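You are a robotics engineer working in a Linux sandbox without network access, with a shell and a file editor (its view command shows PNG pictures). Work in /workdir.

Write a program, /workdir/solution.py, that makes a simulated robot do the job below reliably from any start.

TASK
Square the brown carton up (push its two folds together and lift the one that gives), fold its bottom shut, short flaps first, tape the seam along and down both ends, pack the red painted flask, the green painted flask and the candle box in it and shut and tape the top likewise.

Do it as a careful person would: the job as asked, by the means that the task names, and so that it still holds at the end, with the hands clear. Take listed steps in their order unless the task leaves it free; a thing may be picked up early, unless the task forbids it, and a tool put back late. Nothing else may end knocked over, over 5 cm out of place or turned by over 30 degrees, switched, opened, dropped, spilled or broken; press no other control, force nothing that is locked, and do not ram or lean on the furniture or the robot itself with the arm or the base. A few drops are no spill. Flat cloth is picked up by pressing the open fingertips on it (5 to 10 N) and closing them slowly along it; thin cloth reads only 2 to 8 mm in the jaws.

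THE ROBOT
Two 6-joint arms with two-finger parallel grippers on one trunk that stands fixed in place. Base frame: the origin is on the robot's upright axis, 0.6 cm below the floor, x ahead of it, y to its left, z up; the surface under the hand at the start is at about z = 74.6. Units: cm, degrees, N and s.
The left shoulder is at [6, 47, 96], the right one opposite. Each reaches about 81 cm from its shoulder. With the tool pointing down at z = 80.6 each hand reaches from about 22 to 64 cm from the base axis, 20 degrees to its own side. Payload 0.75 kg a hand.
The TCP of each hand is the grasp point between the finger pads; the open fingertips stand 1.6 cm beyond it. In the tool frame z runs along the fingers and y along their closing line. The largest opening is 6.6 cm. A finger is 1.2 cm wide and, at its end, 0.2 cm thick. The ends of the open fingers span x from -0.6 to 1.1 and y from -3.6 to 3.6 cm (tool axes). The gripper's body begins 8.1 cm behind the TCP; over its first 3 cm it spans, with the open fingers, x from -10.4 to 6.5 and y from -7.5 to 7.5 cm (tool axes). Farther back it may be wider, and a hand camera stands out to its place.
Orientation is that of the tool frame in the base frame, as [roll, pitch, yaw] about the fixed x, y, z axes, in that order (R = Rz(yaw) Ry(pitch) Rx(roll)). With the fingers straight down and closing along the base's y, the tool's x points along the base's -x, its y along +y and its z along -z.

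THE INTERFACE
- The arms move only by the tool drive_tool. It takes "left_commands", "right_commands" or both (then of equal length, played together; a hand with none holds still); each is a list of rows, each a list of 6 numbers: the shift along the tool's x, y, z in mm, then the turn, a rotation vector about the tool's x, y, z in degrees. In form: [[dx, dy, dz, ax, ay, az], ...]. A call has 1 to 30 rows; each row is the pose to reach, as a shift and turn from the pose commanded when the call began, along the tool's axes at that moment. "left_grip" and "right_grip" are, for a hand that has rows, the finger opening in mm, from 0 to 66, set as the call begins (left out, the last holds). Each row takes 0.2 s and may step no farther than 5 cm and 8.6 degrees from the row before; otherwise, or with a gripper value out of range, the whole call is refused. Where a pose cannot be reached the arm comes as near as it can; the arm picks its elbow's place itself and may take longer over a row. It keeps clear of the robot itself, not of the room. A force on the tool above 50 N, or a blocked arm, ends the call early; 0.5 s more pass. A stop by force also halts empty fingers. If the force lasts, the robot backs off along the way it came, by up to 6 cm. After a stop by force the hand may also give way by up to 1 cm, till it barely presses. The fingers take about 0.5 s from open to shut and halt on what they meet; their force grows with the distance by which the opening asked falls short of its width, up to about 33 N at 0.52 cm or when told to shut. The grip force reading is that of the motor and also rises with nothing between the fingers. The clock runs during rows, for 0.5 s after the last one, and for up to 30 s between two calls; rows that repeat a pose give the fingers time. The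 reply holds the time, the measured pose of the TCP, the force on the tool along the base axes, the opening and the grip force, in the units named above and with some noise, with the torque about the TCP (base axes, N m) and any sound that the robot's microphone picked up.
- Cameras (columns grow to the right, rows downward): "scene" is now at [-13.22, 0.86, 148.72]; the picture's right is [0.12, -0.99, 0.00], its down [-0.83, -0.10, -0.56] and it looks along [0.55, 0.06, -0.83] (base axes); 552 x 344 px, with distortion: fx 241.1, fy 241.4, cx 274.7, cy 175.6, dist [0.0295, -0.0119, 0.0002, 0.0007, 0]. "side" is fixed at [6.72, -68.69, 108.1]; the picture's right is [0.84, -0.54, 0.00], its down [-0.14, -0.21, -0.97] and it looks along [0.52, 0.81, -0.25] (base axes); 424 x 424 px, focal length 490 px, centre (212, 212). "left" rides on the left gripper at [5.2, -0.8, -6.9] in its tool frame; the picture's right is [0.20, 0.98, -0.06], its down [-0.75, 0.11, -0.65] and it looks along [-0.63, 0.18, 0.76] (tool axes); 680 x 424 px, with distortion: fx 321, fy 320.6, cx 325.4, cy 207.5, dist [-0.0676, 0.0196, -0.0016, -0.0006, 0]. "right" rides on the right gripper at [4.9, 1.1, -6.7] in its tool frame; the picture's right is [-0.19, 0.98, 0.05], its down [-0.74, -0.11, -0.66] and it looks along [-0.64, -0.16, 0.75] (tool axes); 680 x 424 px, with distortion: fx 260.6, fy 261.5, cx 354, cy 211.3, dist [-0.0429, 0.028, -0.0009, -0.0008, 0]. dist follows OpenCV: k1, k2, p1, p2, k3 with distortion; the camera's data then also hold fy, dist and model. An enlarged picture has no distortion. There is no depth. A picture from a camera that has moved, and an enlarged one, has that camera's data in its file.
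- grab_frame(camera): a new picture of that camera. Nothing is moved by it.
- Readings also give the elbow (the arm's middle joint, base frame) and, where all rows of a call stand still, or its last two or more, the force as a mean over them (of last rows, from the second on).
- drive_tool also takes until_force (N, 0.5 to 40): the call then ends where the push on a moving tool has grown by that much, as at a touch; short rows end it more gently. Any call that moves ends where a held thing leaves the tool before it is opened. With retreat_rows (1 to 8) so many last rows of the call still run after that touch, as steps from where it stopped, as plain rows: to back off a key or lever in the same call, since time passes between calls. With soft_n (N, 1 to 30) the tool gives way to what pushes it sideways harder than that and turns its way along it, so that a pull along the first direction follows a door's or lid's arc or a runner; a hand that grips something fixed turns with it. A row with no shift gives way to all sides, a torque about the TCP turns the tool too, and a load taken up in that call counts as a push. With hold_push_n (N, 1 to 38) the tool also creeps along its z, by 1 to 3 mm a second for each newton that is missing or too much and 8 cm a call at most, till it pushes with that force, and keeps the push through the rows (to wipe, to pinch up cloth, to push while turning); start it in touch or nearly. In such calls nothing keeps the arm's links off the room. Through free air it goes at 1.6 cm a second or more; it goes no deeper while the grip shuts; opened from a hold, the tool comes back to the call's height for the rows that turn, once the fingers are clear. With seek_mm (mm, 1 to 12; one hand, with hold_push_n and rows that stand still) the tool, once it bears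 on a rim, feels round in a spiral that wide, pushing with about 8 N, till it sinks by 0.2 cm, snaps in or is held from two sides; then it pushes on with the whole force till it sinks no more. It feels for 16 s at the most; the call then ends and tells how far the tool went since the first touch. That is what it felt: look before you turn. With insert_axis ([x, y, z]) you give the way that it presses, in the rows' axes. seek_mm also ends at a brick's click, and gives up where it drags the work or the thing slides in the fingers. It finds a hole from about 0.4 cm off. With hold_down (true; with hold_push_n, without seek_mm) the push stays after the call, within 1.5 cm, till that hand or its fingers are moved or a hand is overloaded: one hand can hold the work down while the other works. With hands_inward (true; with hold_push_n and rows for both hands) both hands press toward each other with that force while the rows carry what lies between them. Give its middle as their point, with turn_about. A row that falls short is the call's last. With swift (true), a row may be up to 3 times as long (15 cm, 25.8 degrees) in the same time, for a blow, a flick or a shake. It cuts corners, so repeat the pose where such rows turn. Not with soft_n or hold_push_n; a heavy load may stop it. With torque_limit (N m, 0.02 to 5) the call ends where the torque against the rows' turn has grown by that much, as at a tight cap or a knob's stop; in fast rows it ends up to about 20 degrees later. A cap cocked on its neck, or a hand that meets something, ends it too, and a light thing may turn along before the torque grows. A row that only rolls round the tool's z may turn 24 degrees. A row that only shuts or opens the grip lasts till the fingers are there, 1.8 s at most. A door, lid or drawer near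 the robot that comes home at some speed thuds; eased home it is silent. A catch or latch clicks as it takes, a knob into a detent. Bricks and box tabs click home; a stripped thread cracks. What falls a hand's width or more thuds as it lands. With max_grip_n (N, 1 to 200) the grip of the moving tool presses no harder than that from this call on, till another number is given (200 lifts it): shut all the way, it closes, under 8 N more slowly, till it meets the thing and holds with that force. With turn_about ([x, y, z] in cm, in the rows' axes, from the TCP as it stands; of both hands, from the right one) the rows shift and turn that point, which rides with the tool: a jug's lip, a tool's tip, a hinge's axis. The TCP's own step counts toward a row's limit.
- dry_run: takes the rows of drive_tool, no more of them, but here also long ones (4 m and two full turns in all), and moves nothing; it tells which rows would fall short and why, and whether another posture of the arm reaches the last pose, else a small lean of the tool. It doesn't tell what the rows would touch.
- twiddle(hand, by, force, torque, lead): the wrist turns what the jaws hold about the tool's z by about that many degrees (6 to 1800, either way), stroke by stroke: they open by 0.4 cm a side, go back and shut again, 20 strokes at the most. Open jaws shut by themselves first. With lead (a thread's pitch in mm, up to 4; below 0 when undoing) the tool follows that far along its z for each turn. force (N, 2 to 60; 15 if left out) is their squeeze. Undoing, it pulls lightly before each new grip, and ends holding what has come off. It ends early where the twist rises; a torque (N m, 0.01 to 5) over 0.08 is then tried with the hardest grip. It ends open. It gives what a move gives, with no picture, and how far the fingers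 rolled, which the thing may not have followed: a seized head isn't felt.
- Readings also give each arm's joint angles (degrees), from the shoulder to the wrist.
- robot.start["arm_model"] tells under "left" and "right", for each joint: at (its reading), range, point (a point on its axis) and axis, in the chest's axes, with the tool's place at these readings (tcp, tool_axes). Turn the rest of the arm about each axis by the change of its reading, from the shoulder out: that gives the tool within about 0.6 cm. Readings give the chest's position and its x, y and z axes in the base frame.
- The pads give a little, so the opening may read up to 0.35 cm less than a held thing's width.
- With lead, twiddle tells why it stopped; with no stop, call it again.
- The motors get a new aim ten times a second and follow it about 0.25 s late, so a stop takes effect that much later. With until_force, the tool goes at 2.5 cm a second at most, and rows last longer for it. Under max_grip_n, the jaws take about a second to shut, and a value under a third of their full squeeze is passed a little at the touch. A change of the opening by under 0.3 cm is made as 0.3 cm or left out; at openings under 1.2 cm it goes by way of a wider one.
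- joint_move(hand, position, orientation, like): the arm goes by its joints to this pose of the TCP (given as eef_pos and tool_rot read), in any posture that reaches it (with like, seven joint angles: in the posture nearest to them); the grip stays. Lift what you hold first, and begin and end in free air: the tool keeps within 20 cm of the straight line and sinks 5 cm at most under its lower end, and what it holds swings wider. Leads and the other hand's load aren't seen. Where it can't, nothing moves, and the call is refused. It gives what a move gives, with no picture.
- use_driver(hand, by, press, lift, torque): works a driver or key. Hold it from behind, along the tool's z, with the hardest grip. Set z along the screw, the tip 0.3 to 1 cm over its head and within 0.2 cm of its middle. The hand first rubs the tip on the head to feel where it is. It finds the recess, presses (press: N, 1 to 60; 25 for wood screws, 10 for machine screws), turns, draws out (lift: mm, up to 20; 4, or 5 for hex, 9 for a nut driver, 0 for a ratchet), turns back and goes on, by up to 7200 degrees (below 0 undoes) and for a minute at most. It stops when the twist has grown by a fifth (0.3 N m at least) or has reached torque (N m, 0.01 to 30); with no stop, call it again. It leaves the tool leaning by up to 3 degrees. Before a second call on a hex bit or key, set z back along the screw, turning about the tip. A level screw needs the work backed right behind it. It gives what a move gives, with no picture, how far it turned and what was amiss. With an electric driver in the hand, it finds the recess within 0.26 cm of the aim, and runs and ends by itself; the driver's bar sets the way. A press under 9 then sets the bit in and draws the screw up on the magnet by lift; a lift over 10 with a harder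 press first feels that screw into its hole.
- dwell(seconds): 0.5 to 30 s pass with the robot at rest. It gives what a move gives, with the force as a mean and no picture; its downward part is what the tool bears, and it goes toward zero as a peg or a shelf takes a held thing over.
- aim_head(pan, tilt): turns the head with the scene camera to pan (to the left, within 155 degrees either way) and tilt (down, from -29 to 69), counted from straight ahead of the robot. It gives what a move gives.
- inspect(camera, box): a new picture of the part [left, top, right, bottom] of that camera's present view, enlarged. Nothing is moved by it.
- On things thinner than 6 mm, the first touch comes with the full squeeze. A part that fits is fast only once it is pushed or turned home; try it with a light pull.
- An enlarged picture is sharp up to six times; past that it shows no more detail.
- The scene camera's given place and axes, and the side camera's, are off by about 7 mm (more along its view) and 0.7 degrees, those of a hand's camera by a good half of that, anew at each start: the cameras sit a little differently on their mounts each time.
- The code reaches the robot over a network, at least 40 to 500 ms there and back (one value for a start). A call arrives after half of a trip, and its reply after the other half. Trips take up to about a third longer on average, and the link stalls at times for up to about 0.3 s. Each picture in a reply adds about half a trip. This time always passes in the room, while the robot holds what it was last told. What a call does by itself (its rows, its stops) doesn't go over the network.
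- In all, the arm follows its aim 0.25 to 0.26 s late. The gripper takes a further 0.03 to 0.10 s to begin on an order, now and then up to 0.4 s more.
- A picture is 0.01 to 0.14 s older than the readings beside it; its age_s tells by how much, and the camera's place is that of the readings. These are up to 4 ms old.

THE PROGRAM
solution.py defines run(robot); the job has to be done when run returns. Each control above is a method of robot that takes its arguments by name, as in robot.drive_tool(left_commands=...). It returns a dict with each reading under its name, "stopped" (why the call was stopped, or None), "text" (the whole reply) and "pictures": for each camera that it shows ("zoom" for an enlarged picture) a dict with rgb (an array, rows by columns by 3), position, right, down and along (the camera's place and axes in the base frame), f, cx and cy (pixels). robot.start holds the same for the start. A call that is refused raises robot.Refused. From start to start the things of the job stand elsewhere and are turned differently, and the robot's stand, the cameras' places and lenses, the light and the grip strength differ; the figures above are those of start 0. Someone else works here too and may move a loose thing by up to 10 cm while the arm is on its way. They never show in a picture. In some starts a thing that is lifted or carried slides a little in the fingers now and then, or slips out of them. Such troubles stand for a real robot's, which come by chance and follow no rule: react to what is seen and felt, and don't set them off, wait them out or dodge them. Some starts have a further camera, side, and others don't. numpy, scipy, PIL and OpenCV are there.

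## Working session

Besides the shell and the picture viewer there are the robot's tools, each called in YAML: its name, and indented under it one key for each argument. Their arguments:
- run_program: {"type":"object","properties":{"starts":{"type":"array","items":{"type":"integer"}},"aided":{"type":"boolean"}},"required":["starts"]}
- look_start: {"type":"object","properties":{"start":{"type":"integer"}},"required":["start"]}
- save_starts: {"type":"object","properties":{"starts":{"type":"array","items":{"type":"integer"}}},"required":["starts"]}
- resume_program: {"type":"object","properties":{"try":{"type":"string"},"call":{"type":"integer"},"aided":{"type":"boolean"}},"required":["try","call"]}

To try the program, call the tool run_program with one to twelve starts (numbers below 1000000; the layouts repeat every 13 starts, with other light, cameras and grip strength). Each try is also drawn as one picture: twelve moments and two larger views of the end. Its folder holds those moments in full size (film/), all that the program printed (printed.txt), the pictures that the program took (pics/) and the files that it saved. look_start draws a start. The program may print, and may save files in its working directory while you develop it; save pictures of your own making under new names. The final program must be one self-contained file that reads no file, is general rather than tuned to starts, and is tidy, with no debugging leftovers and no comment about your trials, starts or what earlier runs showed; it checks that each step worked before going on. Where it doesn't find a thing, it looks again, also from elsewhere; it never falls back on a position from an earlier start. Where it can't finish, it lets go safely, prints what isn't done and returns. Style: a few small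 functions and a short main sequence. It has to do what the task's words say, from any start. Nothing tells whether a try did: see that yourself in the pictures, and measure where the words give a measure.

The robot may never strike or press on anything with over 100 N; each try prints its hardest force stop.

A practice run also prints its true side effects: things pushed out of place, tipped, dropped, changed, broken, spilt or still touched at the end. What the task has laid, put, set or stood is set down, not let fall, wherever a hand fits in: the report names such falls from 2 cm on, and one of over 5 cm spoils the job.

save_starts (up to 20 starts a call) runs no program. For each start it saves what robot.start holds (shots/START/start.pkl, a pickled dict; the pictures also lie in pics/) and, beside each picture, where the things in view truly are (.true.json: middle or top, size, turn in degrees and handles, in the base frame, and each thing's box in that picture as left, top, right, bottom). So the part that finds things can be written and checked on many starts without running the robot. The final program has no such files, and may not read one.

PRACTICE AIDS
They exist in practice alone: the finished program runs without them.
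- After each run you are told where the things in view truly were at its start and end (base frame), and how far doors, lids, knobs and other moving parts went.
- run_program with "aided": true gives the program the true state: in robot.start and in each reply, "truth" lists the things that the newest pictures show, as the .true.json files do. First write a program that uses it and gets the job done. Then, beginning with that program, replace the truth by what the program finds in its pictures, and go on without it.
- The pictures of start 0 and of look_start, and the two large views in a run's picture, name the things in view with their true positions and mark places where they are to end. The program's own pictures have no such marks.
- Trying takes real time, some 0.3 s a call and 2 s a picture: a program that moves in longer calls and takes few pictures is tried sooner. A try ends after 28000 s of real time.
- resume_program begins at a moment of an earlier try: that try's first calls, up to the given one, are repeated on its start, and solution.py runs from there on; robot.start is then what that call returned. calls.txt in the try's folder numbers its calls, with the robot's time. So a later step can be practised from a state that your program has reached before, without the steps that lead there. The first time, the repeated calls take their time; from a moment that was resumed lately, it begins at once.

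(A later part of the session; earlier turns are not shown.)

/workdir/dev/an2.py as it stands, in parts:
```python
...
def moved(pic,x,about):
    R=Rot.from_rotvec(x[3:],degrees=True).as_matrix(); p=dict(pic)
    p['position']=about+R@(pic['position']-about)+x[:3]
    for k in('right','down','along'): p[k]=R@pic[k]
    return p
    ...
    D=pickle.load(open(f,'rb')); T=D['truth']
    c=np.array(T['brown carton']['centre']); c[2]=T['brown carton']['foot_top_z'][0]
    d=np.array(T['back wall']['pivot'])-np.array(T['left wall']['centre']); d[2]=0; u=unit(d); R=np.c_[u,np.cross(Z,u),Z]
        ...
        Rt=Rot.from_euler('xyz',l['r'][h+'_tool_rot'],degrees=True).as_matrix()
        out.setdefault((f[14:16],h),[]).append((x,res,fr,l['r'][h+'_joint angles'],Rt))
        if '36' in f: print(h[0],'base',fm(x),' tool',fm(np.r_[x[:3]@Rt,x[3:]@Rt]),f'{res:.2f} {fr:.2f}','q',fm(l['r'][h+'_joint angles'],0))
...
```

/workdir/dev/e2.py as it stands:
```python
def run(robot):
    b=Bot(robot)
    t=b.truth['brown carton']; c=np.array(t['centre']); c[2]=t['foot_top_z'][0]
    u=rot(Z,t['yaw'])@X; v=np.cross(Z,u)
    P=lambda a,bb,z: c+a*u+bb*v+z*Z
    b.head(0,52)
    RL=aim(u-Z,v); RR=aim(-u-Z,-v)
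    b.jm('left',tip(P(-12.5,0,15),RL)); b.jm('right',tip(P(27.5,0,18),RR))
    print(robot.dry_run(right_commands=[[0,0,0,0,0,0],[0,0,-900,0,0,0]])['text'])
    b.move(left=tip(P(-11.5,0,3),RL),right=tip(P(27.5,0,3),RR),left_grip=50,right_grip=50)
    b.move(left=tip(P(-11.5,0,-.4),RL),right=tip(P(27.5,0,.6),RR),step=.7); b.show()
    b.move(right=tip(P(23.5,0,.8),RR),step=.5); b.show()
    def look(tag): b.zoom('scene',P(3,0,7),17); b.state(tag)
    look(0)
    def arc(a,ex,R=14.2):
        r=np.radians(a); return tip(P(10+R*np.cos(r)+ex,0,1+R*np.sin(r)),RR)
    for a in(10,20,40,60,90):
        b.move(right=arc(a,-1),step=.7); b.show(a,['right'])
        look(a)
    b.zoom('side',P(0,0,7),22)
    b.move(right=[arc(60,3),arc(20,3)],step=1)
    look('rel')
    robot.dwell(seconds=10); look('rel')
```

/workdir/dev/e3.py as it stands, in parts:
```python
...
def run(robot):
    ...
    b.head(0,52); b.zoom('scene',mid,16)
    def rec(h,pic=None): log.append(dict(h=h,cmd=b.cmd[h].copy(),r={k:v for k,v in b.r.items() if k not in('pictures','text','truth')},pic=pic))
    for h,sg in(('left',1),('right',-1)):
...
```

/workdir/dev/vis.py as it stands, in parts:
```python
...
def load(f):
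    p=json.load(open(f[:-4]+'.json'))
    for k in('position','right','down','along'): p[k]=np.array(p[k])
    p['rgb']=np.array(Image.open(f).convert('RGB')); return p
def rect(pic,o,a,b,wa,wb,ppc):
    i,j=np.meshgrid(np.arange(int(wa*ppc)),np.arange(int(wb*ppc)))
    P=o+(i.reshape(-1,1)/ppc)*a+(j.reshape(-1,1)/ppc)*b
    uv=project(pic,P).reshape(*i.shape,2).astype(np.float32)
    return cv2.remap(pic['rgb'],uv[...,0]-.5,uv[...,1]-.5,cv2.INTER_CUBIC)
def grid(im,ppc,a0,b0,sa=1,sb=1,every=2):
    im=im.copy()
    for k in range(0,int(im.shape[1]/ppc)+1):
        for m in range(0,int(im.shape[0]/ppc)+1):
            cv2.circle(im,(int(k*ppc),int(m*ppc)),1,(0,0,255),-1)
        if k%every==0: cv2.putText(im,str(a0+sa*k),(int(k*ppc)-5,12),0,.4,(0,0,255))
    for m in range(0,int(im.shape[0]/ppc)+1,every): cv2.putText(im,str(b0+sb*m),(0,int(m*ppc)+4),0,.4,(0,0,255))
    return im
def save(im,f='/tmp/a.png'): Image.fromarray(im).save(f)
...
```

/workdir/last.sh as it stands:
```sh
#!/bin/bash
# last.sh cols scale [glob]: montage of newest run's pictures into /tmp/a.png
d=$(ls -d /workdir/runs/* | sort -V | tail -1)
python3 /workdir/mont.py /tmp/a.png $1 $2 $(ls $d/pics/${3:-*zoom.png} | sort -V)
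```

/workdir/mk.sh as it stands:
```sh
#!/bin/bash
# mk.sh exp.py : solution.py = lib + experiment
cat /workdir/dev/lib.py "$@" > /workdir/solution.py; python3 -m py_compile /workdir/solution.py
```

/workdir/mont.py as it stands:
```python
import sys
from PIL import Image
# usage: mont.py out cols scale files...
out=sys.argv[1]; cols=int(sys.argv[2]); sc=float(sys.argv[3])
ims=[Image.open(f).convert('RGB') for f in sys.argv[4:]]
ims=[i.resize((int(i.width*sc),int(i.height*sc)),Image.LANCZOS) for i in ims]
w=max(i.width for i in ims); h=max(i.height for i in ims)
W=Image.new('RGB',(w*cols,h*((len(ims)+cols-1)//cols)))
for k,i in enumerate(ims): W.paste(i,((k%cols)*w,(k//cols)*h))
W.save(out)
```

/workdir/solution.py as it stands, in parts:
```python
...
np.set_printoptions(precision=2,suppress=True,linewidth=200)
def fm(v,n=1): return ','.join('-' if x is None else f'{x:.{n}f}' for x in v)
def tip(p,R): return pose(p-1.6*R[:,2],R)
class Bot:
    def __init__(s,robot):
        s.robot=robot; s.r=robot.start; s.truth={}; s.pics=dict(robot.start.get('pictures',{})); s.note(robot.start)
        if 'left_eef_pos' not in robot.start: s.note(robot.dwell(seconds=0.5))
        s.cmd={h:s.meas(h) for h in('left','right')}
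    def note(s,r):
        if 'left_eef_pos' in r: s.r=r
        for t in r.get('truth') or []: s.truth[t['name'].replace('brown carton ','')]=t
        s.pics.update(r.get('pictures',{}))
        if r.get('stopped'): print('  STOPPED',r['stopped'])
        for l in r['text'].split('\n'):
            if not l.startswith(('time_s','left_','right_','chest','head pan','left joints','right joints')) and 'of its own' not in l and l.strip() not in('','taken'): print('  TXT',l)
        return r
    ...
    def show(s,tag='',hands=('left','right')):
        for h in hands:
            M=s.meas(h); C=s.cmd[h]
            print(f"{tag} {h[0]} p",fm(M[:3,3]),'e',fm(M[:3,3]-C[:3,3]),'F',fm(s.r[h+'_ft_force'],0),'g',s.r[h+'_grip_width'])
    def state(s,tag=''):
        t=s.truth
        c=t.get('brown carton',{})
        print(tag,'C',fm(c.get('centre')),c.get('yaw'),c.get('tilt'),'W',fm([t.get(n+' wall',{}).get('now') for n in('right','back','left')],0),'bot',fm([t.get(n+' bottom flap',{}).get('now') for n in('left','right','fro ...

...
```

```bash
cd /workdir; cat > dev/lib.py <<'E'
import numpy as np, json, cv2
from scipy.spatial.transform import Rotation as Rot

def unit(v):
    v=np.asarray(v,float); return v/np.linalg.norm(v)
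def rot(axis,deg):
    return Rot.from_rotvec(unit(axis)*np.radians(deg)).as_matrix()
def pose(p,R=np.eye(3)):
    T=np.eye(4); T[:3,:3]=R; T[:3,3]=p; return T
def aim(z,y):
    z=unit(z); y=np.asarray(y,float); y=unit(y-z*(y@z)); return np.column_stack([np.cross(y,z),y,z])
def tip(p,R): return pose(p-1.6*R[:,2],R)
def shift(T,d): return pose(d)@T
def about(p,axis,deg): R=rot(axis,deg); return pose(p-R@p,R)
def cosd(a): return np.cos(np.radians(a))
def sind(a): return np.sin(np.radians(a))
inv=np.linalg.inv
X,Y,Z=np.eye(3)
DOWN=aim(-Z,Y)
def project(pic,P):
    P=np.atleast_2d(P)-pic['position']
    z=P@pic['along']; x=P@pic['right']/z; y=P@pic['down']/z
    k1,k2,p1,p2,k3=pic.get('dist',[0]*5)
    r=x*x+y*y; k=1+k1*r+k2*r*r+k3*r**3
    return np.c_[pic['cx']+pic['f']*(x*k+2*p1*x*y+p2*(r+2*x*x)),pic['cy']+pic.get('fy',pic['f'])*(y*k+p1*(r+2*y*y)+2*p2*x*y)]
np.set_printoptions(precision=2,suppress=True,linewidth=200)
def fm(v,n=1): return ','.join('-' if x is None else f'{x:.{n}f}' for x in v) if v is not None else 'None'
SG={'left':1,'right':-1}
LO=np.array([-175,-104,22,-175,-105,-175.]); HI=np.array([175,70,178,175,126,175.])
def fk(h,q,frames=False):
    sg=SG[h]
    S=np.array([6,47*sg,96.]); A=rot(Z,-sg*q[0]); E=S+30.58*(A@rot(Y,q[1]+11.25))[:,2]
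    C=A@rot(Y,q[1]+q[2]); W=E+30*C[:,2]; D=C@rot(Z,-sg*q[3]); G=D@rot(Y,q[4])@rot(Z,-sg*q[5])
    T=pose(W+20*G[:,2],G)
    if frames: return T,[(S,-sg*Z),(S,A[:,1]),(E,A[:,1]),(W,-sg*C[:,2]),(W,D[:,1]),(W,-sg*G[:,2])]
    return T
def ik(h,T,flip=False):
    sg=SG[h]
    w=T[:3,3]-20.0*T[:3,2]-np.array([6,47*sg,96.])
    az=np.degrees(np.arctan2(w[1],w[0])); r=np.hypot(w[0],w[1]); d=min(np.linalg.norm(w),60.57)
    a,c=30.58,30.0
    up=np.degrees(np.arctan2(r,w[2])-np.arccos((a*a+d*d-c*c)/(2*a*d)))
    el=180-np.degrees(np.arccos((a*a+c*c-d*d)/(2*a*c)))
    M=(rot(Z,az)@rot(Y,up+el)).T@T[:3,:3]
    q5,q6,q7=np.degrees([np.arctan2(M[1,2],M[0,2]),np.arccos(np.clip(M[2,2],-1,1)),np.arctan2(M[2,1],-M[2,0])])
    if flip: q5,q6,q7=(q5+360)%360-180,-q6,(q7+360)%360-180
    return np.array([-az*sg,up-11.25,el+11.25,-sg*q5,q6,-sg*q7])
FRIC=np.array([.12,.84,.52,.27,.27,.25]); SAG=np.array([0,.6,.45,.65,.4,0])
def sag(h,q):
    T,F=fk(h,q,True); m=(T[:3,3]+F[3][0])/2
    return SAG*np.array([np.cross((m if j<3 else T[:3,3])-o,-Z)@a/30 for j,(o,a) in enumerate(F)])
class Bot:
    def __init__(s,robot,dq=None):
        s.robot=robot; s.r=robot.start; s.truth={}; s.pics=dict(robot.start.get('pictures',{})); s.note(robot.start)
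        if 'left_eef_pos' not in robot.start: s.note(robot.dwell(seconds=0.5))
        s.dq=dq or {h:np.zeros(6) for h in SG}
        s.play={h:np.zeros(6) for h in SG}; s.bias={h:np.zeros(6) for h in SG}; s.sent={}; s.cmd={}
        for h in SG: s.resync(h)
    def q(s,h):
        j=np.delete(s.r[h+'_joint angles'],2); return j
    def resync(s,h):
        q=s.q(h); s.cmd[h]=s.meas(h); s.sent[h]=fk(h,q-sag(h,q)+s.bias[h]); s.play[h][:]=0
    def note(s,r):
        if 'left_eef_pos' in r: s.r=r
        for t in r.get('truth') or []: s.truth[t['name'].replace('brown carton ','')]=t
        s.pics.update(r.get('pictures',{}))
        if r.get('stopped'): print('  STOPPED',r['stopped'])
        for l in r['text'].split('\n'):
            if not l.startswith(('time_s','left_','right_','chest','head pan','left joints','right joints')) and 'of its own' not in l and l.strip() not in('','taken'): print('  TXT',l[:200])
        return r
    def meas(s,h): return fk(h,s.q(h)+s.dq[h])
    def jm(s,h,T,flip=False):
        q=ik(h,T,flip)-s.dq[h]
        if (q<LO).any() or (q>HI).any(): print('  JM LIMIT',h,fm(q,0))
        play=np.clip((q-s.q(h))/3,-1,1)*.7; qc=q-sag(h,q)+play*FRIC; C=fk(h,qc)
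        s.note(s.robot.joint_move(hand=h,position=C[:3,3].tolist(),orientation=Rot.from_matrix(C[:3,:3]).as_euler('xyz',degrees=True).tolist(),like=np.insert(qc,2,0).tolist()))
        s.cmd[h]=T.copy(); s.sent[h]=C; s.play[h]=play; s.bias[h][:]=0
        if s.r['stopped']: s.resync(h)
    def move(s,left=None,right=None,step=2.0,turn=5.0,hold=0,**k):
        ways={h:([w] if isinstance(w,np.ndarray) and w.ndim==2 else list(w)) for h,w in(('left',left),('right',right)) if w is not None}
        n=max(len(w) for w in ways.values())
        rows={h:[] for h in ways}; last={h:s.cmd[h] for h in ways}
        for i in range(n):
            tg={h:w[min(i,len(w)-1)] for h,w in ways.items()}
            dv={h:(tg[h][:3,3]-last[h][:3,3],Rot.from_matrix(last[h][:3,:3].T@tg[h][:3,:3]).as_rotvec()) for h in ways}
            m=int(max(1,*[np.ceil(max(np.linalg.norm(d)/step,np.degrees(np.linalg.norm(v))/turn)-1e-6) for d,v in dv.values()]))
            for h in ways:
                for j in range(1,m+1):
                    rows[h].append(pose(last[h][:3,3]+dv[h][0]*j/m,last[h][:3,:3]@Rot.from_rotvec(dv[h][1]*j/m).as_matrix()))
            last=tg
        sent={}
        for h in ways:
            rows[h]+=[rows[h][-1]]*hold; flip=s.q(h)[4]<0; sent[h]=[]
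            q0=ik(h,s.cmd[h],flip)-s.dq[h]; warned=False
            for T in rows[h]:
                q=ik(h,T,flip)-s.dq[h]
                if ((q<LO).any() or (q>HI).any() or abs(q-q0).max()>30) and not warned: print('  LIMIT',h,fm(q,0),fm(q0,0)); warned=True
                s.play[h]=np.clip(s.play[h]+np.clip((q-q0)/.1,-1.4,1.4),-1,1); q0=q
                sent[h].append(fk(h,q-sag(h,q)+s.play[h]*FRIC+s.bias[h]))
        N=len(rows[h])
        for a in range(0,N,30):
            args=dict(k)
            for h in ways:
                I=inv(s.sent[h])
                args[h+'_commands']=[np.r_[(I@T)[:3,3]*10,Rot.from_matrix((I@T)[:3,:3]).as_rotvec(degrees=True)].tolist() for T in sent[h][a:a+30]]
            r=s.note(s.robot.drive_tool(**args))
            if r['stopped']:
                for h in ways: s.resync(h)
                return r
            for h in ways: s.cmd[h]=rows[h][a:a+30][-1]; s.sent[h]=sent[h][a:a+30][-1]
        return r
    def settle(s,*hands,n=2):
        for i in range(n):
            for h in hands:
                e=ik(h,s.cmd[h],s.q(h)[4]<0)-s.dq[h]-s.q(h); s.bias[h]+=np.clip(e,-1.5,1.5)
            s.move(**{h:s.cmd[h] for h in hands})
    def grip(s,h,mm,n=4,**k):
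        return s.move(**{h:s.cmd[h],h+'_grip':mm},hold=n-1,**k)
    def grab(s,cam):
        return s.note(s.robot.grab_frame(camera=cam))['pictures'][cam]
    def zoom(s,cam,P,rad):
        if cam not in s.pics or cam in('left','right'): s.grab(cam)
        pic=s.pics[cam]; u,v=project(pic,np.array(P,float))[0]
        H,W=pic['rgb'].shape[:2]
        r=rad*pic['f']/((np.array(P)-pic['position'])@pic['along'])
        box=[max(0,int(u-r*W/H)),max(0,int(v-r)),min(W,int(u+r*W/H)),min(H,int(v+r))]
        return s.note(s.robot.inspect(camera=cam,box=box))['pictures']['zoom']
    def head(s,pan,tilt):
        s.note(s.robot.aim_head(pan=pan,tilt=tilt)); s.grab('scene')
    def show(s,tag='',hands=('left','right')):
        for h in hands:
            M=s.meas(h); C=s.cmd[h]
            print(f"{tag} {h[0]} p",fm(M[:3,3]),'e',fm(M[:3,3]-C[:3,3]),'F',fm(s.r[h+'_ft_force'],0),'g',s.r[h+'_grip_width'])
    def state(s,tag=''):
        t=s.truth
        c=t.get('brown carton',{})
        print(tag,'C',fm(c.get('centre')),c.get('yaw'),c.get('tilt'),'W',fm([t.get(n+' wall',{}).get('now') for n in('right','back','left')],0),'bot',fm([t.get(n+' bottom flap',{}).get('now') for n in('left','right','front','back')],0),'top',fm([t.get(n+' top flap',{}).get('now') for n in('left','right','front','back')],0))
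DQ2={'left':np.array([-.2,.4,-.5,1.8,-.8,-5.2]),'right':np.array([.1,.4,-.5,-.6,.8,1.9])}
E
cat > dev/e4.py <<'E'
def gun(b,tag):
    g=b.truth['red tape gun']; print(tag,'gun',g['centre'],g['yaw'],g['tilt'],g['handles'],g['foot_top_z'],g['size'])
def run(robot):
    b=Bot(robot,DQ2)
    b.head(0,45); cam=b.pics['scene']['position']
    b.jm('right',pose([32,-25,108],DOWN))
    p=np.array([42,15,92.]); d=unit(p+8*Z-cam)
    R=aim(np.cross(d,-Y),d); R=aim(-Z+d*d[2],-d)
    for g,k in((66,0),(66,90),(0,90)):
        T=pose(p,R@rot(Z,-k)); print(fm(ik('left',T),0)); b.jm('left',T); b.grip('left',g); b.show('',['left']); print(b.meas('left').round(3).tolist())
        b.zoom('scene',p-9*R[:,2],13)
    b.zoom('scene',p-3*R[:,2],6)
    b.zoom('scene',[47,-42,78],16); gun(b,0)
    g=b.truth['red tape gun']; a=rot(Z,g['yaw'])@X
    G=pose(np.array(g['handles'][0])+3*a+.2*Z,rot(Z,g['yaw'])@DOWN)
    b.move(right=[shift(G,12*Z),shift(G,2*Z)],right_grip=50); b.move(right=G,step=.7); b.show('',['right'])
    b.grip('right',0); b.show('',['right']); print(b.r['right_grip_force'])
    b.grab('right'); gun(b,1)
    b.move(right=shift(G,15*Z)); b.show('',['right']); b.grab('right'); gun(b,2)
    T=pose([42,-15,108],aim(X,Y)@rot(Z,180)); print(fm(ik('right',T),0))
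    b.jm('right',T); b.show('',['right']); b.grab('right'); gun(b,3)
    p=np.array([35,-15,112.]); d=unit(p-np.array([7,0,7])-cam)
    T=pose(p,aim(d,-Y)); print(fm(ik('right',T),0)); b.move(right=T)
    b.settle('right'); b.show('',['right']);  print(b.meas('right').round(3).tolist())
    b.zoom('scene',p-8*T[:3,0],18); gun(b,4)
    b.zoom('scene',p-19*T[:3,0]-3*T[:3,1],4)
E
./mk.sh dev/e4.py
```

```text
(no output)
```

run_program:
  starts: [2]
  aided: true

```text
start 2: the program ran to its end; ended at 35 s after 27 calls; force stops 0; side effects: tape gun is still touched; picture: runs/007_start2/film.png
truly, at the start (base frame, cm): brown carton middle [45.2, -2.1, 75.1], turned -90.0 degrees; red painted flask middle [49.3, 22.9, 77.1], turned 73.0 degrees; brown carton inside top [41.2, -2.1, 82.8], turned -90.0 degrees; green painted flask middle [41.1, 27.8, 77.1], turned -84.0 degrees; candle box middle [57.5, 23.0, 77.0], turned -122.0 degrees; order tray middle [49.0, 24.3, 75.8], turned -99.0 degrees; brown carton back bottom flap middle [36.7, -17.1, 76.0], turned to 0.0 degrees (shut 90.0, open 0.0); brown carton front bottom flap middle [36.8, -2.1, 75.1], turned to 0.0 degrees (shut 90.0, open 0.0); brown carton left bottom flap middle [37.2, 0.4, 75.8], turned to 0.0 degrees (shut 90.0, open 0.0); brown carton right bottom flap middle [37.1, -19.6, 75.4], turned to -0.0 degrees (shut 90.0, open 0.0); brown carton back wall middle [45.1, -17.1, 76.0], turned to 178.0 degrees (shut 90.0, open 0.0); brown carton left wall middle [45.2, 0.4, 75.8], turned to 2.0 degrees (shut 90.0, open 0.0); brown carton back top flap middle [53.5, -17.2, 76.0], turned to 0.0 degrees (shut 90.0, open 0.0); brown carton left top flap middle [53.2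, 0.3, 75.8], turned to 0.0 degrees (shut 90.0, open 0.0); brown carton front top flap middle [53.6, -2.2, 75.1], turned to 0.0 degrees (shut 90.0, open 0.0); checked cloth middle [71.2, 49.9, 77.0], its own corners [[78.0, 49.3, 78.0], [76.5, 41.9, 75.1], [77.1, 43.8, 77.8], [67.5, 60.9, 75.0]], 22% lying open
truly, at the end (base frame, cm): brown carton middle [45.2, -2.1, 75.1], turned -90.0 degrees; red painted flask middle [49.3, 22.9, 77.1], turned 73.0 degrees; brown carton inside top [41.2, -2.1, 82.8], turned -90.0 degrees; green painted flask middle [41.1, 27.8, 77.1], turned -84.0 degrees; candle box middle [57.5, 23.0, 77.0], turned -122.0 degrees; red tape gun middle [32.3, -17.3, 105.7], turned -164.0 degrees; order tray middle [49.0, 24.3, 75.8], turned -99.0 degrees; brown carton left wall middle [45.2, 0.4, 75.8], turned to 2.0 degrees (shut 90.0, open 0.0); brown carton left bottom flap middle [37.2, 0.4, 75.8], turned to 0.0 degrees (shut 90.0, open 0.0); brown carton front bottom flap middle [36.8, -2.1, 75.1], turned to 0.0 degrees (shut 90.0, open 0.0); brown carton left top flap middle [53.2, 0.3, 75.8], turned to 0.0 degrees (shut 90.0, open 0.0); brown carton front top flap middle [53.6, -2.2, 75.1], turned to 0.0 degrees (shut 90.0, open 0.0); brown carton back bottom flap middle [36.7, -17.1, 76.0], turned to 0.0 degrees (shut 90.0, open 0.0); brown carton back wall middle [45.1, -17.1, 76.0], turned to 178.0 degrees (shut 90.0, open 0.0); brown carton right bottom flap middle [37.1, -19.6, 75.4], turned to -0.0 degrees (shut 90.0, open 0.0); brown carton back top flap middle [53.5, -17.2, 76.0], turned to 0.0 degrees (shut 90.0, open 0.0)
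truly, parts that move: brown carton back bottom flap turns from 90 (shut) to 0 (open) degrees: 0 at the start, 0 to 0 on the way, 0 at the end; brown carton front bottom flap turns from 90 (shut) to 0 (open) degrees: 0 at the start, 0 to 0 on the way, 0 at the end; brown carton left bottom flap turns from 90 (shut) to 0 (open) degrees: 0 at the start, 0 to 0 on the way, 0 at the end; brown carton right bottom flap turns from 90 (shut) to 0 (open) degrees: -0 at the start, -0 to -0 on the way, -0 at the end; brown carton back wall turns from 90 (shut) to 0 (open) degrees: 178 at the start, 178 to 178 on the way, 178 at the end; brown carton left wall turns from 90 (shut) to 0 (open) degrees: 2 at the start, 2 to 2 on the way, 2 at the end; brown carton back top flap turns from 90 (shut) to 0 (open) degrees: 0 at the start, 0 to 0 on the way, 0 at the end; brown carton left top flap turns from 90 (shut) to 0 (open) degrees: 0 at the start, 0 to 0 on the way, 0 at the end
30,50,47,31,112,140
 l p 42.0,15.1,92.0 e 0.0,0.1,0.0 F -10,6,0 g 6.59
[[0.264, -0.718, -0.644, 42.027], [-0.964, -0.195, -0.178, 15.078], [0.003, 0.668, -0.744, 92.017], [0.0, 0.0, 0.0, 1.0]]
30,50,47,31,112,-130
 l p 42.0,15.1,92.0 e 0.0,0.1,0.0 F -1,1,1 g 6.59
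[[0.716, 0.267, -0.645, 42.015], [0.197, -0.964, -0.18, 15.053], [-0.669, 0.002, -0.743, 92.033], [0.0, 0.0, 0.0, 1.0]]
30,50,47,31,112,-130
 l p 42.1,15.1,92.0 e 0.1,0.1,0.0 F 5,-2,1 g 0.0
[[0.717, 0.269, -0.643, 42.051], [0.2, -0.963, -0.18, 15.057], [-0.668, 0.0, -0.745, 92.001], [0.0, 0.0, 0.0, 1.0]]
0 gun [47.0, -41.7, 77.8] -9.0 0 [[37.5, -42.1, 77.8]] [74.9, 80.7] [30.7, 12.5, 5.8]
 r p 40.3,-42.6,77.7 e -0.2,0.0,-0.3 F 0,-0,3 g 5.0
 r p 40.2,-42.6,77.6 e -0.3,0.0,-0.4 F 2,0,4 g 2.2
20.8
1 gun [47.0, -41.7, 77.8] -8.0 0 [[37.5, -42.1, 77.8]] [74.9, 80.7] [30.7, 12.5, 5.8]
 r p 40.2,-42.7,92.6 e -0.2,-0.1,-0.4 F 2,-0,-9 g 2.2
2 gun [46.6, -41.9, 89.1] -9.0 30 [[38.4, -42.3, 93.8]] [78.8, 99.3] [30.7, 12.5, 5.8]
63,9,114,-105,68,-53
 r p 42.2,-14.8,106.3 e 0.2,0.2,-1.7 F 4,8,-7 g 2.2
3 gun [45.4, -16.6, 100.0] -1.0 117 [[41.1, -14.8, 108.2]] [84.9, 115.0] [30.7, 12.5, 5.8]
66,8,78,-43,90,-110
 r p 35.0,-14.9,111.9 e 0.0,0.1,-0.1 F -3,-5,-9 g 2.2
[[0.753, -0.162, 0.637, 35.041], [-0.004, -0.97, -0.242, -14.891], [0.657, 0.18, -0.732, 111.943], [0.0, 0.0, 0.0, 1.0]]
4 gun [32.3, -17.3, 105.7] -164.0 71 [[35.9, -14.7, 114.1]] [89.4, 121.9] [30.7, 12.5, 5.8]
```

```bash
cd /workdir; ./last.sh 3 0.8 '0[0-9][0-9]_[zr]*.png'
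```

```text
(no output)
```

View /tmp/a.png

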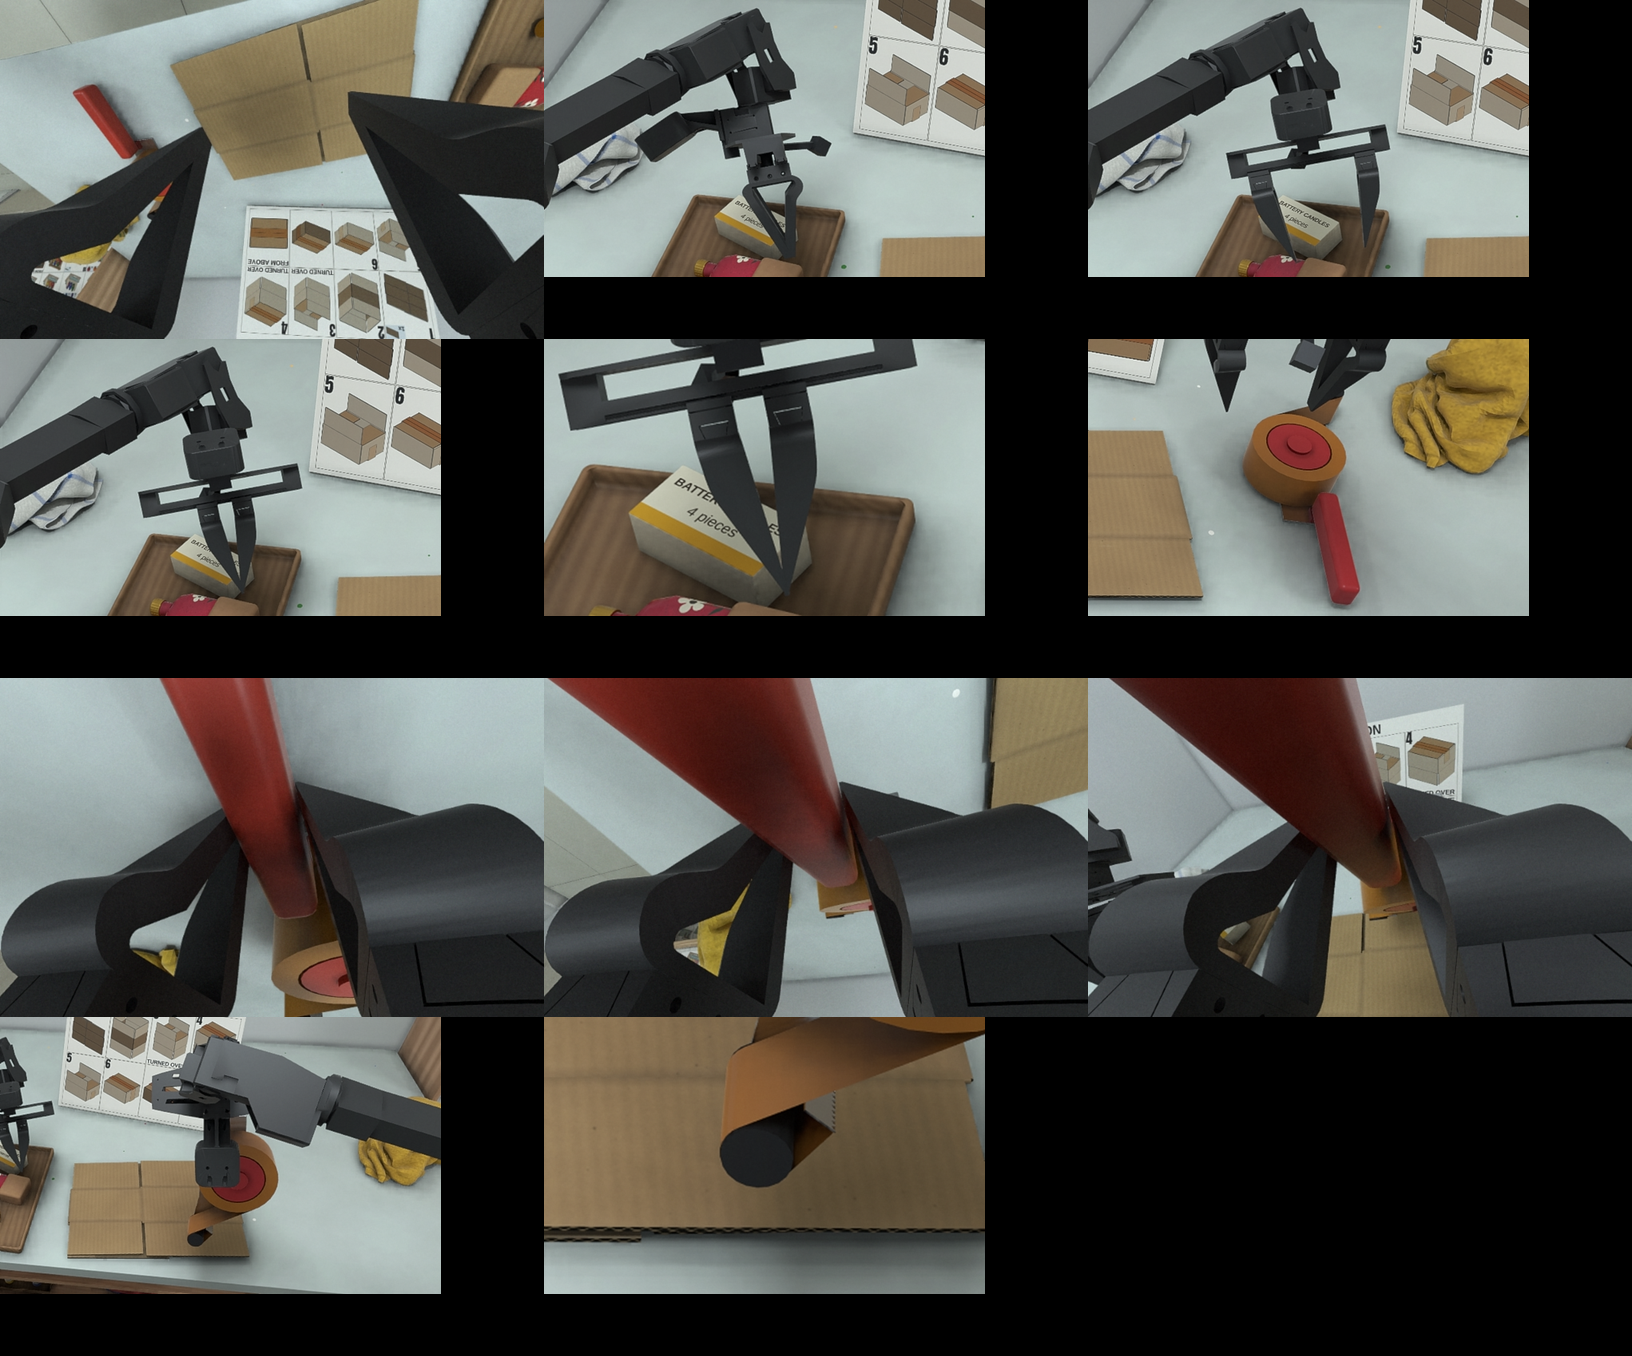

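```bash
cd /workdir; cat > /tmp/t.py <<'E'
import sys; sys.path.insert(0,'/workdir/dev')
from vis import *
fs=sorted(glob.glob('runs/007_start2/pics/*zoom.png'))
T=np.array([[0.264, -0.718, -0.644, 42.027], [-0.964, -0.195, -0.178, 15.078], [0.003, 0.668, -0.744, 92.017]])
a=grid(rect(load(fs[0]),T[:,3]-14*T[:,0]-24*T[:,2],T[:,0],T[:,2],23,28,20),20,-14,-24)
T=np.array([[0.717, 0.269, -0.643, 42.051], [0.2, -0.963, -0.18, 15.057], [-0.668, 0.0, -0.745, 92.001]])
b=grid(rect(load(fs[3]),T[:,3]-4*T[:,1]-11*T[:,2],T[:,1],T[:,2],13,14,40),40,-4,-11,every=1)
l=np.array([-0.162,-0.97,0.18]); A=unit([-.355,-.085,-.94]); A=unit(A-l*(A@l)); n=np.cross(A,l); c=np.array([32.3,-17.3,105.7])+2.4*n
c1=grid(rect(load(fs[6]),c+18*A+1*l,-l,-A,9,10,56),56,1,18,-1,-1,1)
p=load(sorted(glob.glob('runs/003_start5/pics/*zoom.png'))[2])
u=rot(Z,9)@X; v=np.cross(Z,u); c=np.array([49.5,-38.3,80.1])
c2=grid(rect(p,c+18*u+0*v,-v,-u,8,10,56),56,0,18,-1,-1,1)
save((255*(np.hstack([a,b,c1,c2])/255)**.6).astype(np.uint8))
E
python3 /tmp/t.py
```

```text
(no output)
```

View /tmp/a.png

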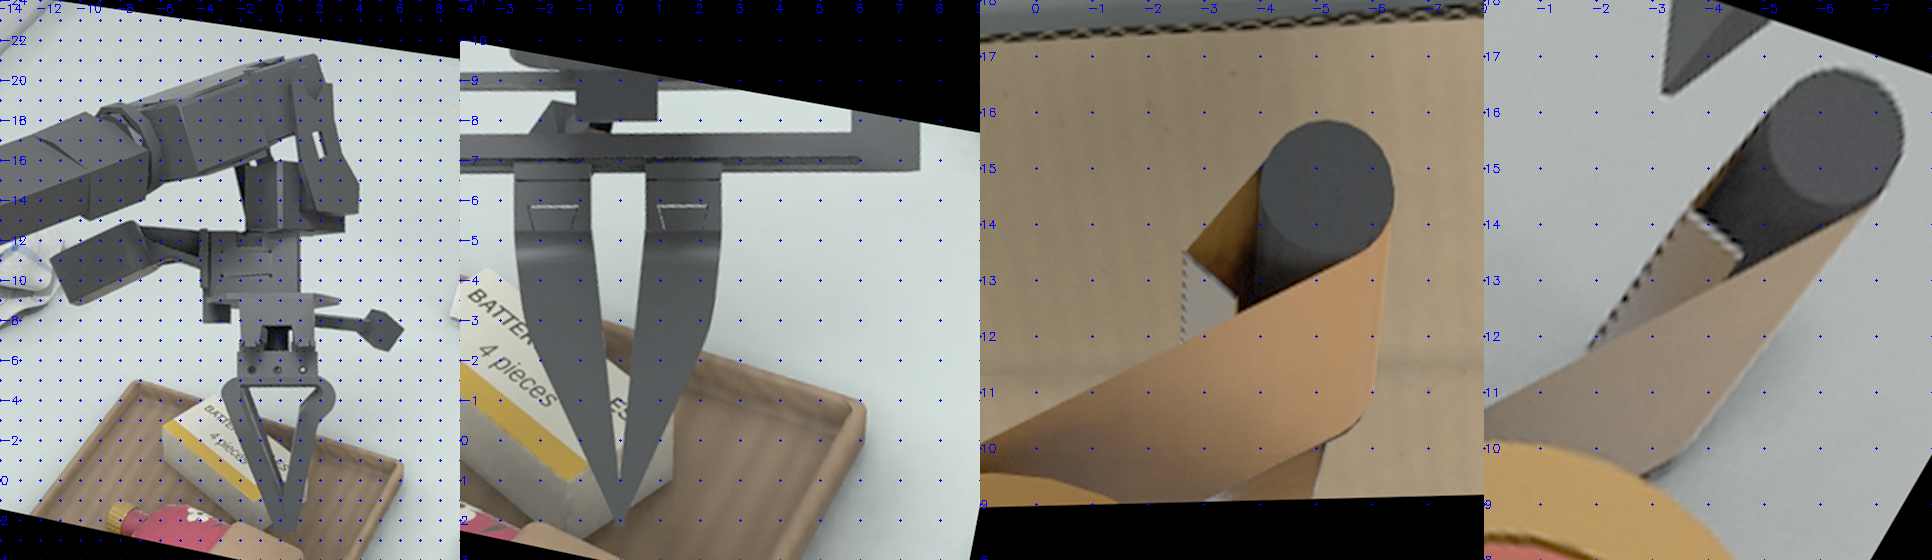

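```bash
cd /workdir; cat > dev/e5.py <<'E'
def gun(b,tag):
    g=b.truth['red tape gun']; M=inv(b.meas('right'))
    c=(M@np.r_[g['centre'],1])[:3]; h=(M@np.r_[g['handles'][0],1])[:3]
    print(tag,'gun',g['yaw'],g['tilt'],'in tool c',fm(c),'h',fm(h),'foot',g['foot_top_z'][0],'e',fm(b.meas('right')[:3,3]-b.cmd['right'][:3,3]),'F',fm(b.r['right_ft_force'],0),'T',fm(b.r['right_wrist_torque'],1),'g',b.r['right_grip_width'])
def run(robot):
    b=Bot(robot,DQ2)
    b.head(-10,50)
    g=dict(yaw=-9,handles=[[37.5,-42.1,77.8]]); a=rot(Z,g['yaw'])@X
    G=pose(np.array(g['handles'][0])+5.4*a+.4*Z,rot(Z,g['yaw'])@DOWN)
    b.jm('right',shift(G,12*Z))
    RL=aim(-Y*.4-Z,X); b.jm('left',tip(np.array([45,3,85.]),RL))
    b.move(right=shift(G,2*Z),left=tip(np.array([45,3,77.]),RL),right_grip=50); b.move(right=G,left=tip(np.array([45,3,75.2]),RL),step=.7); b.show()
    b.grip('right',0)
    b.move(right=shift(G,15*Z),step=1); b.grab('right'); gun(b,'lift')
    R0=aim(Y,X)
    def at(p,lean=0):
        R=rot(Y,-lean)@R0; return pose(np.array(p,float)-R@np.array([-18.1,-3.2,.4]),R)
    print(fm(ik('right',at([54,-18,84])),0),fm(ik('right',at([38,-18,77],45)),0))
    b.jm('right',at([54,-18,84])); b.settle('right')
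    def look(tag,p):
        b.zoom('side',p,7); gun(b,tag)
    b.move(right=at([54,-18,78.5]),step=1); look('above',[50,-18,79])
    b.move(right=at([54,-18,76.7]),step=.5); look('press',[50,-18,79])
    b.move(right=at([48,-18,76.7]),step=.7); look('roll',[50,-18,79])
    b.move(right=at([44,-18,76.7]),step=.7); look('roll',[47,-18,79]); b.zoom('scene',[47,-18,80],12)
    b.move(right=at([40,-18,79]),step=.7); look('up',[45,-18,79])
    b.move(right=at([40,-18,79],-30),step=.7); look('lean',[45,-18,79])
    b.move(right=at([40,-18,79],-50),step=.7); look('lean',[45,-18,79])
    b.move(right=at([38,-18,84],0),step=1); look('away',[45,-18,79]); b.state(); print(list(b.truth))
E
./mk.sh dev/e5.py
```

```text
(no output)
```

run_program:
  starts: [2]
  aided: true

```text
start 2: the program ran to its end; ended at 41 s after 29 calls; force stops 0; side effects: carton left is still touched; tape gun is still touched; picture: runs/008_start2/film.png
truly, at the start (base frame, cm): brown carton middle [45.2, -2.1, 75.1], turned -90.0 degrees; red painted flask middle [49.3, 22.9, 77.1], turned 73.0 degrees; brown carton inside top [41.2, -2.1, 82.8], turned -90.0 degrees; green painted flask middle [41.1, 27.8, 77.1], turned -84.0 degrees; candle box middle [57.5, 23.0, 77.0], turned -122.0 degrees; order tray middle [49.0, 24.3, 75.8], turned -99.0 degrees; brown carton back bottom flap middle [36.7, -17.1, 76.0], turned to 0.0 degrees (shut 90.0, open 0.0); brown carton front bottom flap middle [36.8, -2.1, 75.1], turned to 0.0 degrees (shut 90.0, open 0.0); brown carton left bottom flap middle [37.2, 0.4, 75.8], turned to 0.0 degrees (shut 90.0, open 0.0); brown carton right bottom flap middle [37.1, -19.6, 75.4], turned to -0.0 degrees (shut 90.0, open 0.0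); brown carton back wall middle [45.1, -17.1, 76.0], turned to 178.0 degrees (shut 90.0, open 0.0); brown carton left wall middle [45.2, 0.4, 75.8], turned to 2.0 degrees (shut 90.0, open 0.0); brown carton back top flap middle [53.5, -17.2, 76.0], turned to 0.0 degrees (shut 90.0, open 0.0); brown carton left top flap middle [53.2, 0.3, 75.8], turned to 0.0 degrees (shut 90.0, open 0.0); brown carton front top flap middle [53.6, -2.2, 75.1], turned to 0.0 degrees (shut 90.0, open 0.0); checked cloth middle [71.2, 49.9, 77.0], its own corners [[78.0, 49.3, 78.0], [76.5, 41.9, 75.1], [77.1, 43.8, 77.8], [67.5, 60.9, 75.0]], 22% lying open
truly, at the end (base frame, cm): brown carton middle [45.4, -2.4, 75.1], turned -90.0 degrees; red painted flask middle [49.3, 22.9, 77.1], turned 73.0 degrees; brown carton inside top [41.4, -2.4, 82.8], turned -90.0 degrees; green painted flask middle [41.1, 27.8, 77.1], turned -84.0 degrees; candle box middle [57.5, 23.0, 77.0], turned -122.0 degrees; brown carton left wall middle [45.4, 0.1, 75.7], turned to 2.0 degrees (shut 90.0, open 0.0); red tape gun middle [43.0, -18.2, 97.7], turned -59.0 degrees; brown carton left bottom flap middle [37.4, 0.1, 75.7], turned to 0.0 degrees (shut 90.0, open 0.0); brown carton left top flap middle [53.4, 0.1, 75.7], turned to 0.0 degrees (shut 90.0, open 0.0); brown carton front bottom flap middle [37.0, -2.4, 75.1], turned to 0.0 degrees (shut 90.0, open 0.0); brown carton front top flap middle [53.8, -2.5, 75.1], turned to 0.0 degrees (shut 90.0, open 0.0); brown carton back wall middle [45.3, -17.4, 76.0], turned to 178.0 degrees (shut 90.0, open 0.0); order tray middle [49.0, 24.3, 75.8], turned -99.0 degrees; brown carton back bottom flap middle [36.9, -17.4, 76.0], turned to 0.0 degrees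 (shut 90.0, open 0.0); brown carton back top flap middle [53.7, -17.4, 76.0], turned to 0.5 degrees (shut 90.0, open 0.0); brown carton right bottom flap middle [37.3, -19.9, 75.4], turned to -0.0 degrees (shut 90.0, open 0.0)
truly, parts that move: brown carton back bottom flap turns from 90 (shut) to 0 (open) degrees: 0 at the start, 0 to 0 on the way, 0 at the end; brown carton front bottom flap turns from 90 (shut) to 0 (open) degrees: 0 at the start, 0 to 0 on the way, 0 at the end; brown carton left bottom flap turns from 90 (shut) to 0 (open) degrees: 0 at the start, 0 to 0 on the way, 0 at the end; brown carton right bottom flap turns from 90 (shut) to 0 (open) degrees: -0 at the start, -0 to -0 on the way, -0 at the end; brown carton back wall turns from 90 (shut) to 0 (open) degrees: 178 at the start, 178 to 178 on the way, 178 at the end; brown carton left wall turns from 90 (shut) to 0 (open) degrees: 2 at the start, 2 to 2 on the way, 2 at the end; brown carton back top flap turns from 90 (shut) to 0 (open) degrees: 0 at the start, 0 to 0.5 on the way, 0.5 at the end; brown carton left top flap turns from 90 (shut) to 0 (open) degrees: 0 at the start, 0 to 0 on the way, 0 at the end
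 l p 45.0,3.5,77.2 e -0.0,-0.1,0.5 F -5,7,12 g 6.59
 r p 42.7,-43.0,77.8 e -0.2,-0.1,-0.4 F 2,0,3 g 5.0
lift gun -8.0 1 in tool c -4.1,1.9,0.0 h 5.3,-0.0,0.1 foot 89.6 e -0.1,-0.1,-0.4 F 2,-1,-10 T -0.1,0.1,0.0 g 2.2
10,42,72,94,81,66 22,22,146,111,86,-34
above gun 25.0 90 in tool c -4.2,1.7,0.3 h 5.1,-0.0,0.3 foot 77.0 e -0.1,-0.1,-0.0 F 2,1,-0 T -0.2,0.1,-0.1 g 2.2
press gun 88.0 91 in tool c -4.1,1.7,0.3 h 5.3,-0.0,0.4 foot 76.1 e 0.0,-0.1,0.8 F -8,-1,5 T -0.3,0.2,0.0 g 2.2
roll gun 54.0 91 in tool c -4.1,1.6,0.3 h 5.2,-0.1,0.4 foot 76.2 e 0.3,-0.1,0.9 F 9,1,-2 T -0.0,0.1,0.2 g 2.2
roll gun 49.0 91 in tool c -4.1,1.6,0.2 h 5.2,-0.1,0.3 foot 76.2 e 0.5,-0.1,0.9 F 8,1,-2 T -0.3,0.2,0.0 g 2.2
up gun -47.0 90 in tool c -4.0,1.7,0.2 h 5.3,-0.0,0.3 foot 77.4 e 0.1,0.0,-0.2 F 8,2,-10 T 0.1,0.1,0.2 g 2.2
lean gun -179.0 89 in tool c -4.1,1.7,0.2 h 5.3,-0.0,0.3 foot 72.1 e -0.1,0.1,-0.0 F -8,-1,-1 T -0.1,-0.1,-0.1 g 2.2
lean gun -180.0 90 in tool c -4.1,1.7,0.2 h 5.2,-0.0,0.3 foot 69.9 e 0.1,0.1,0.5 F -9,-2,3 T -0.1,0.0,-0.1 g 2.2
away gun -59.0 90 in tool c -4.2,1.6,0.2 h 5.2,-0.2,0.2 foot 82.4 e 0.2,-0.0,-0.2 F 8,2,-9 T -0.0,0.1,0.1 g 2.2
 C 45.4,-2.4,75.1 -90.0 0 W 2,178,2 bot 0,-0,0,0 top 0,-0,0,0
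['brown carton', 'red painted flask', 'inside', 'green painted flask', 'candle box', 'order tray', 'back bottom flap', 'front bottom flap', 'left bottom flap', 'right bottom flap', 'back wall', 'left wall', 'back top flap', 'left top flap', 'front top flap', 'checked cloth', 'red tape gun', 'yellow t-shirt', 'right wall', 'right top flap']
```

```bash
cd /workdir; ./last.sh 5 0.75
```

```text
(no output)
```

View /tmp/a.png

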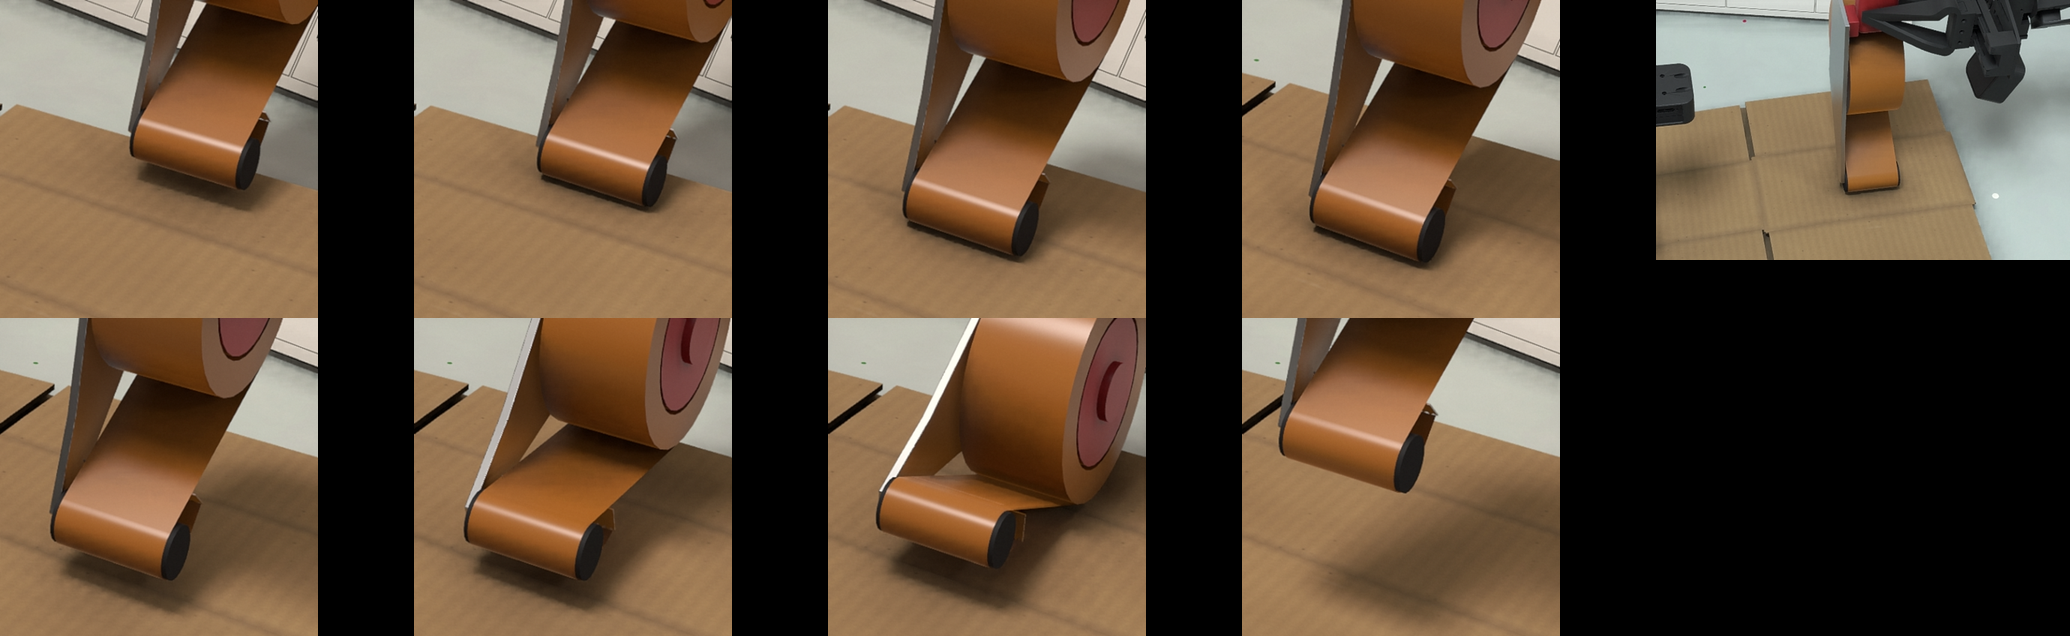

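```bash
cd /workdir; python3 - <<'E'
s=open('dev/e5.py').read()
i=s.index("    b.move(right=at([54,-18,78.5])")
s=s[:i]+'''
    b.move(right=at([49,-18,78.5]),step=1)
    b.move(right=at([49,-18,75.5]),step=.5); b.grab('right'); gun(b,'press')
    b.move(right=at([42,-18,75.5]),step=.5); look('roll',[45,-18,79])
    b.move(right=at([41,-18,79]),step=.7); look('up',[45,-18,79])
    b.move(right=at([47,-18,79],-35),step=1)
    b.move(right=at([47,-18,76],-35),step=.5);look('press',[47,-18,79])
    b.move(right=at([42,-18,76],-35),step=.5);look('roll',[45,-18,79])
    b.move(right=at([41,-18,79],-35),step=.7); look('up',[45,-18,79])
    b.move(right=at([42,-18,79],30),step=1)
    b.move(right=at([42,-18,76],30),step=.5)
    b.move(right=at([48,-18,76],30),step=.5);look('roll back',[46,-18,79])
    b.move(right=at([42,-18,76],30),step=.5);look('roll',[45,-18,79])
    b.move(right=at([38,-18,84],0),step=1); look('away',[45,-18,79]); b.state()
'''
open('dev/e6.py','w').write(s)
E
./mk.sh dev/e6.py
```

```text
(no output)
```

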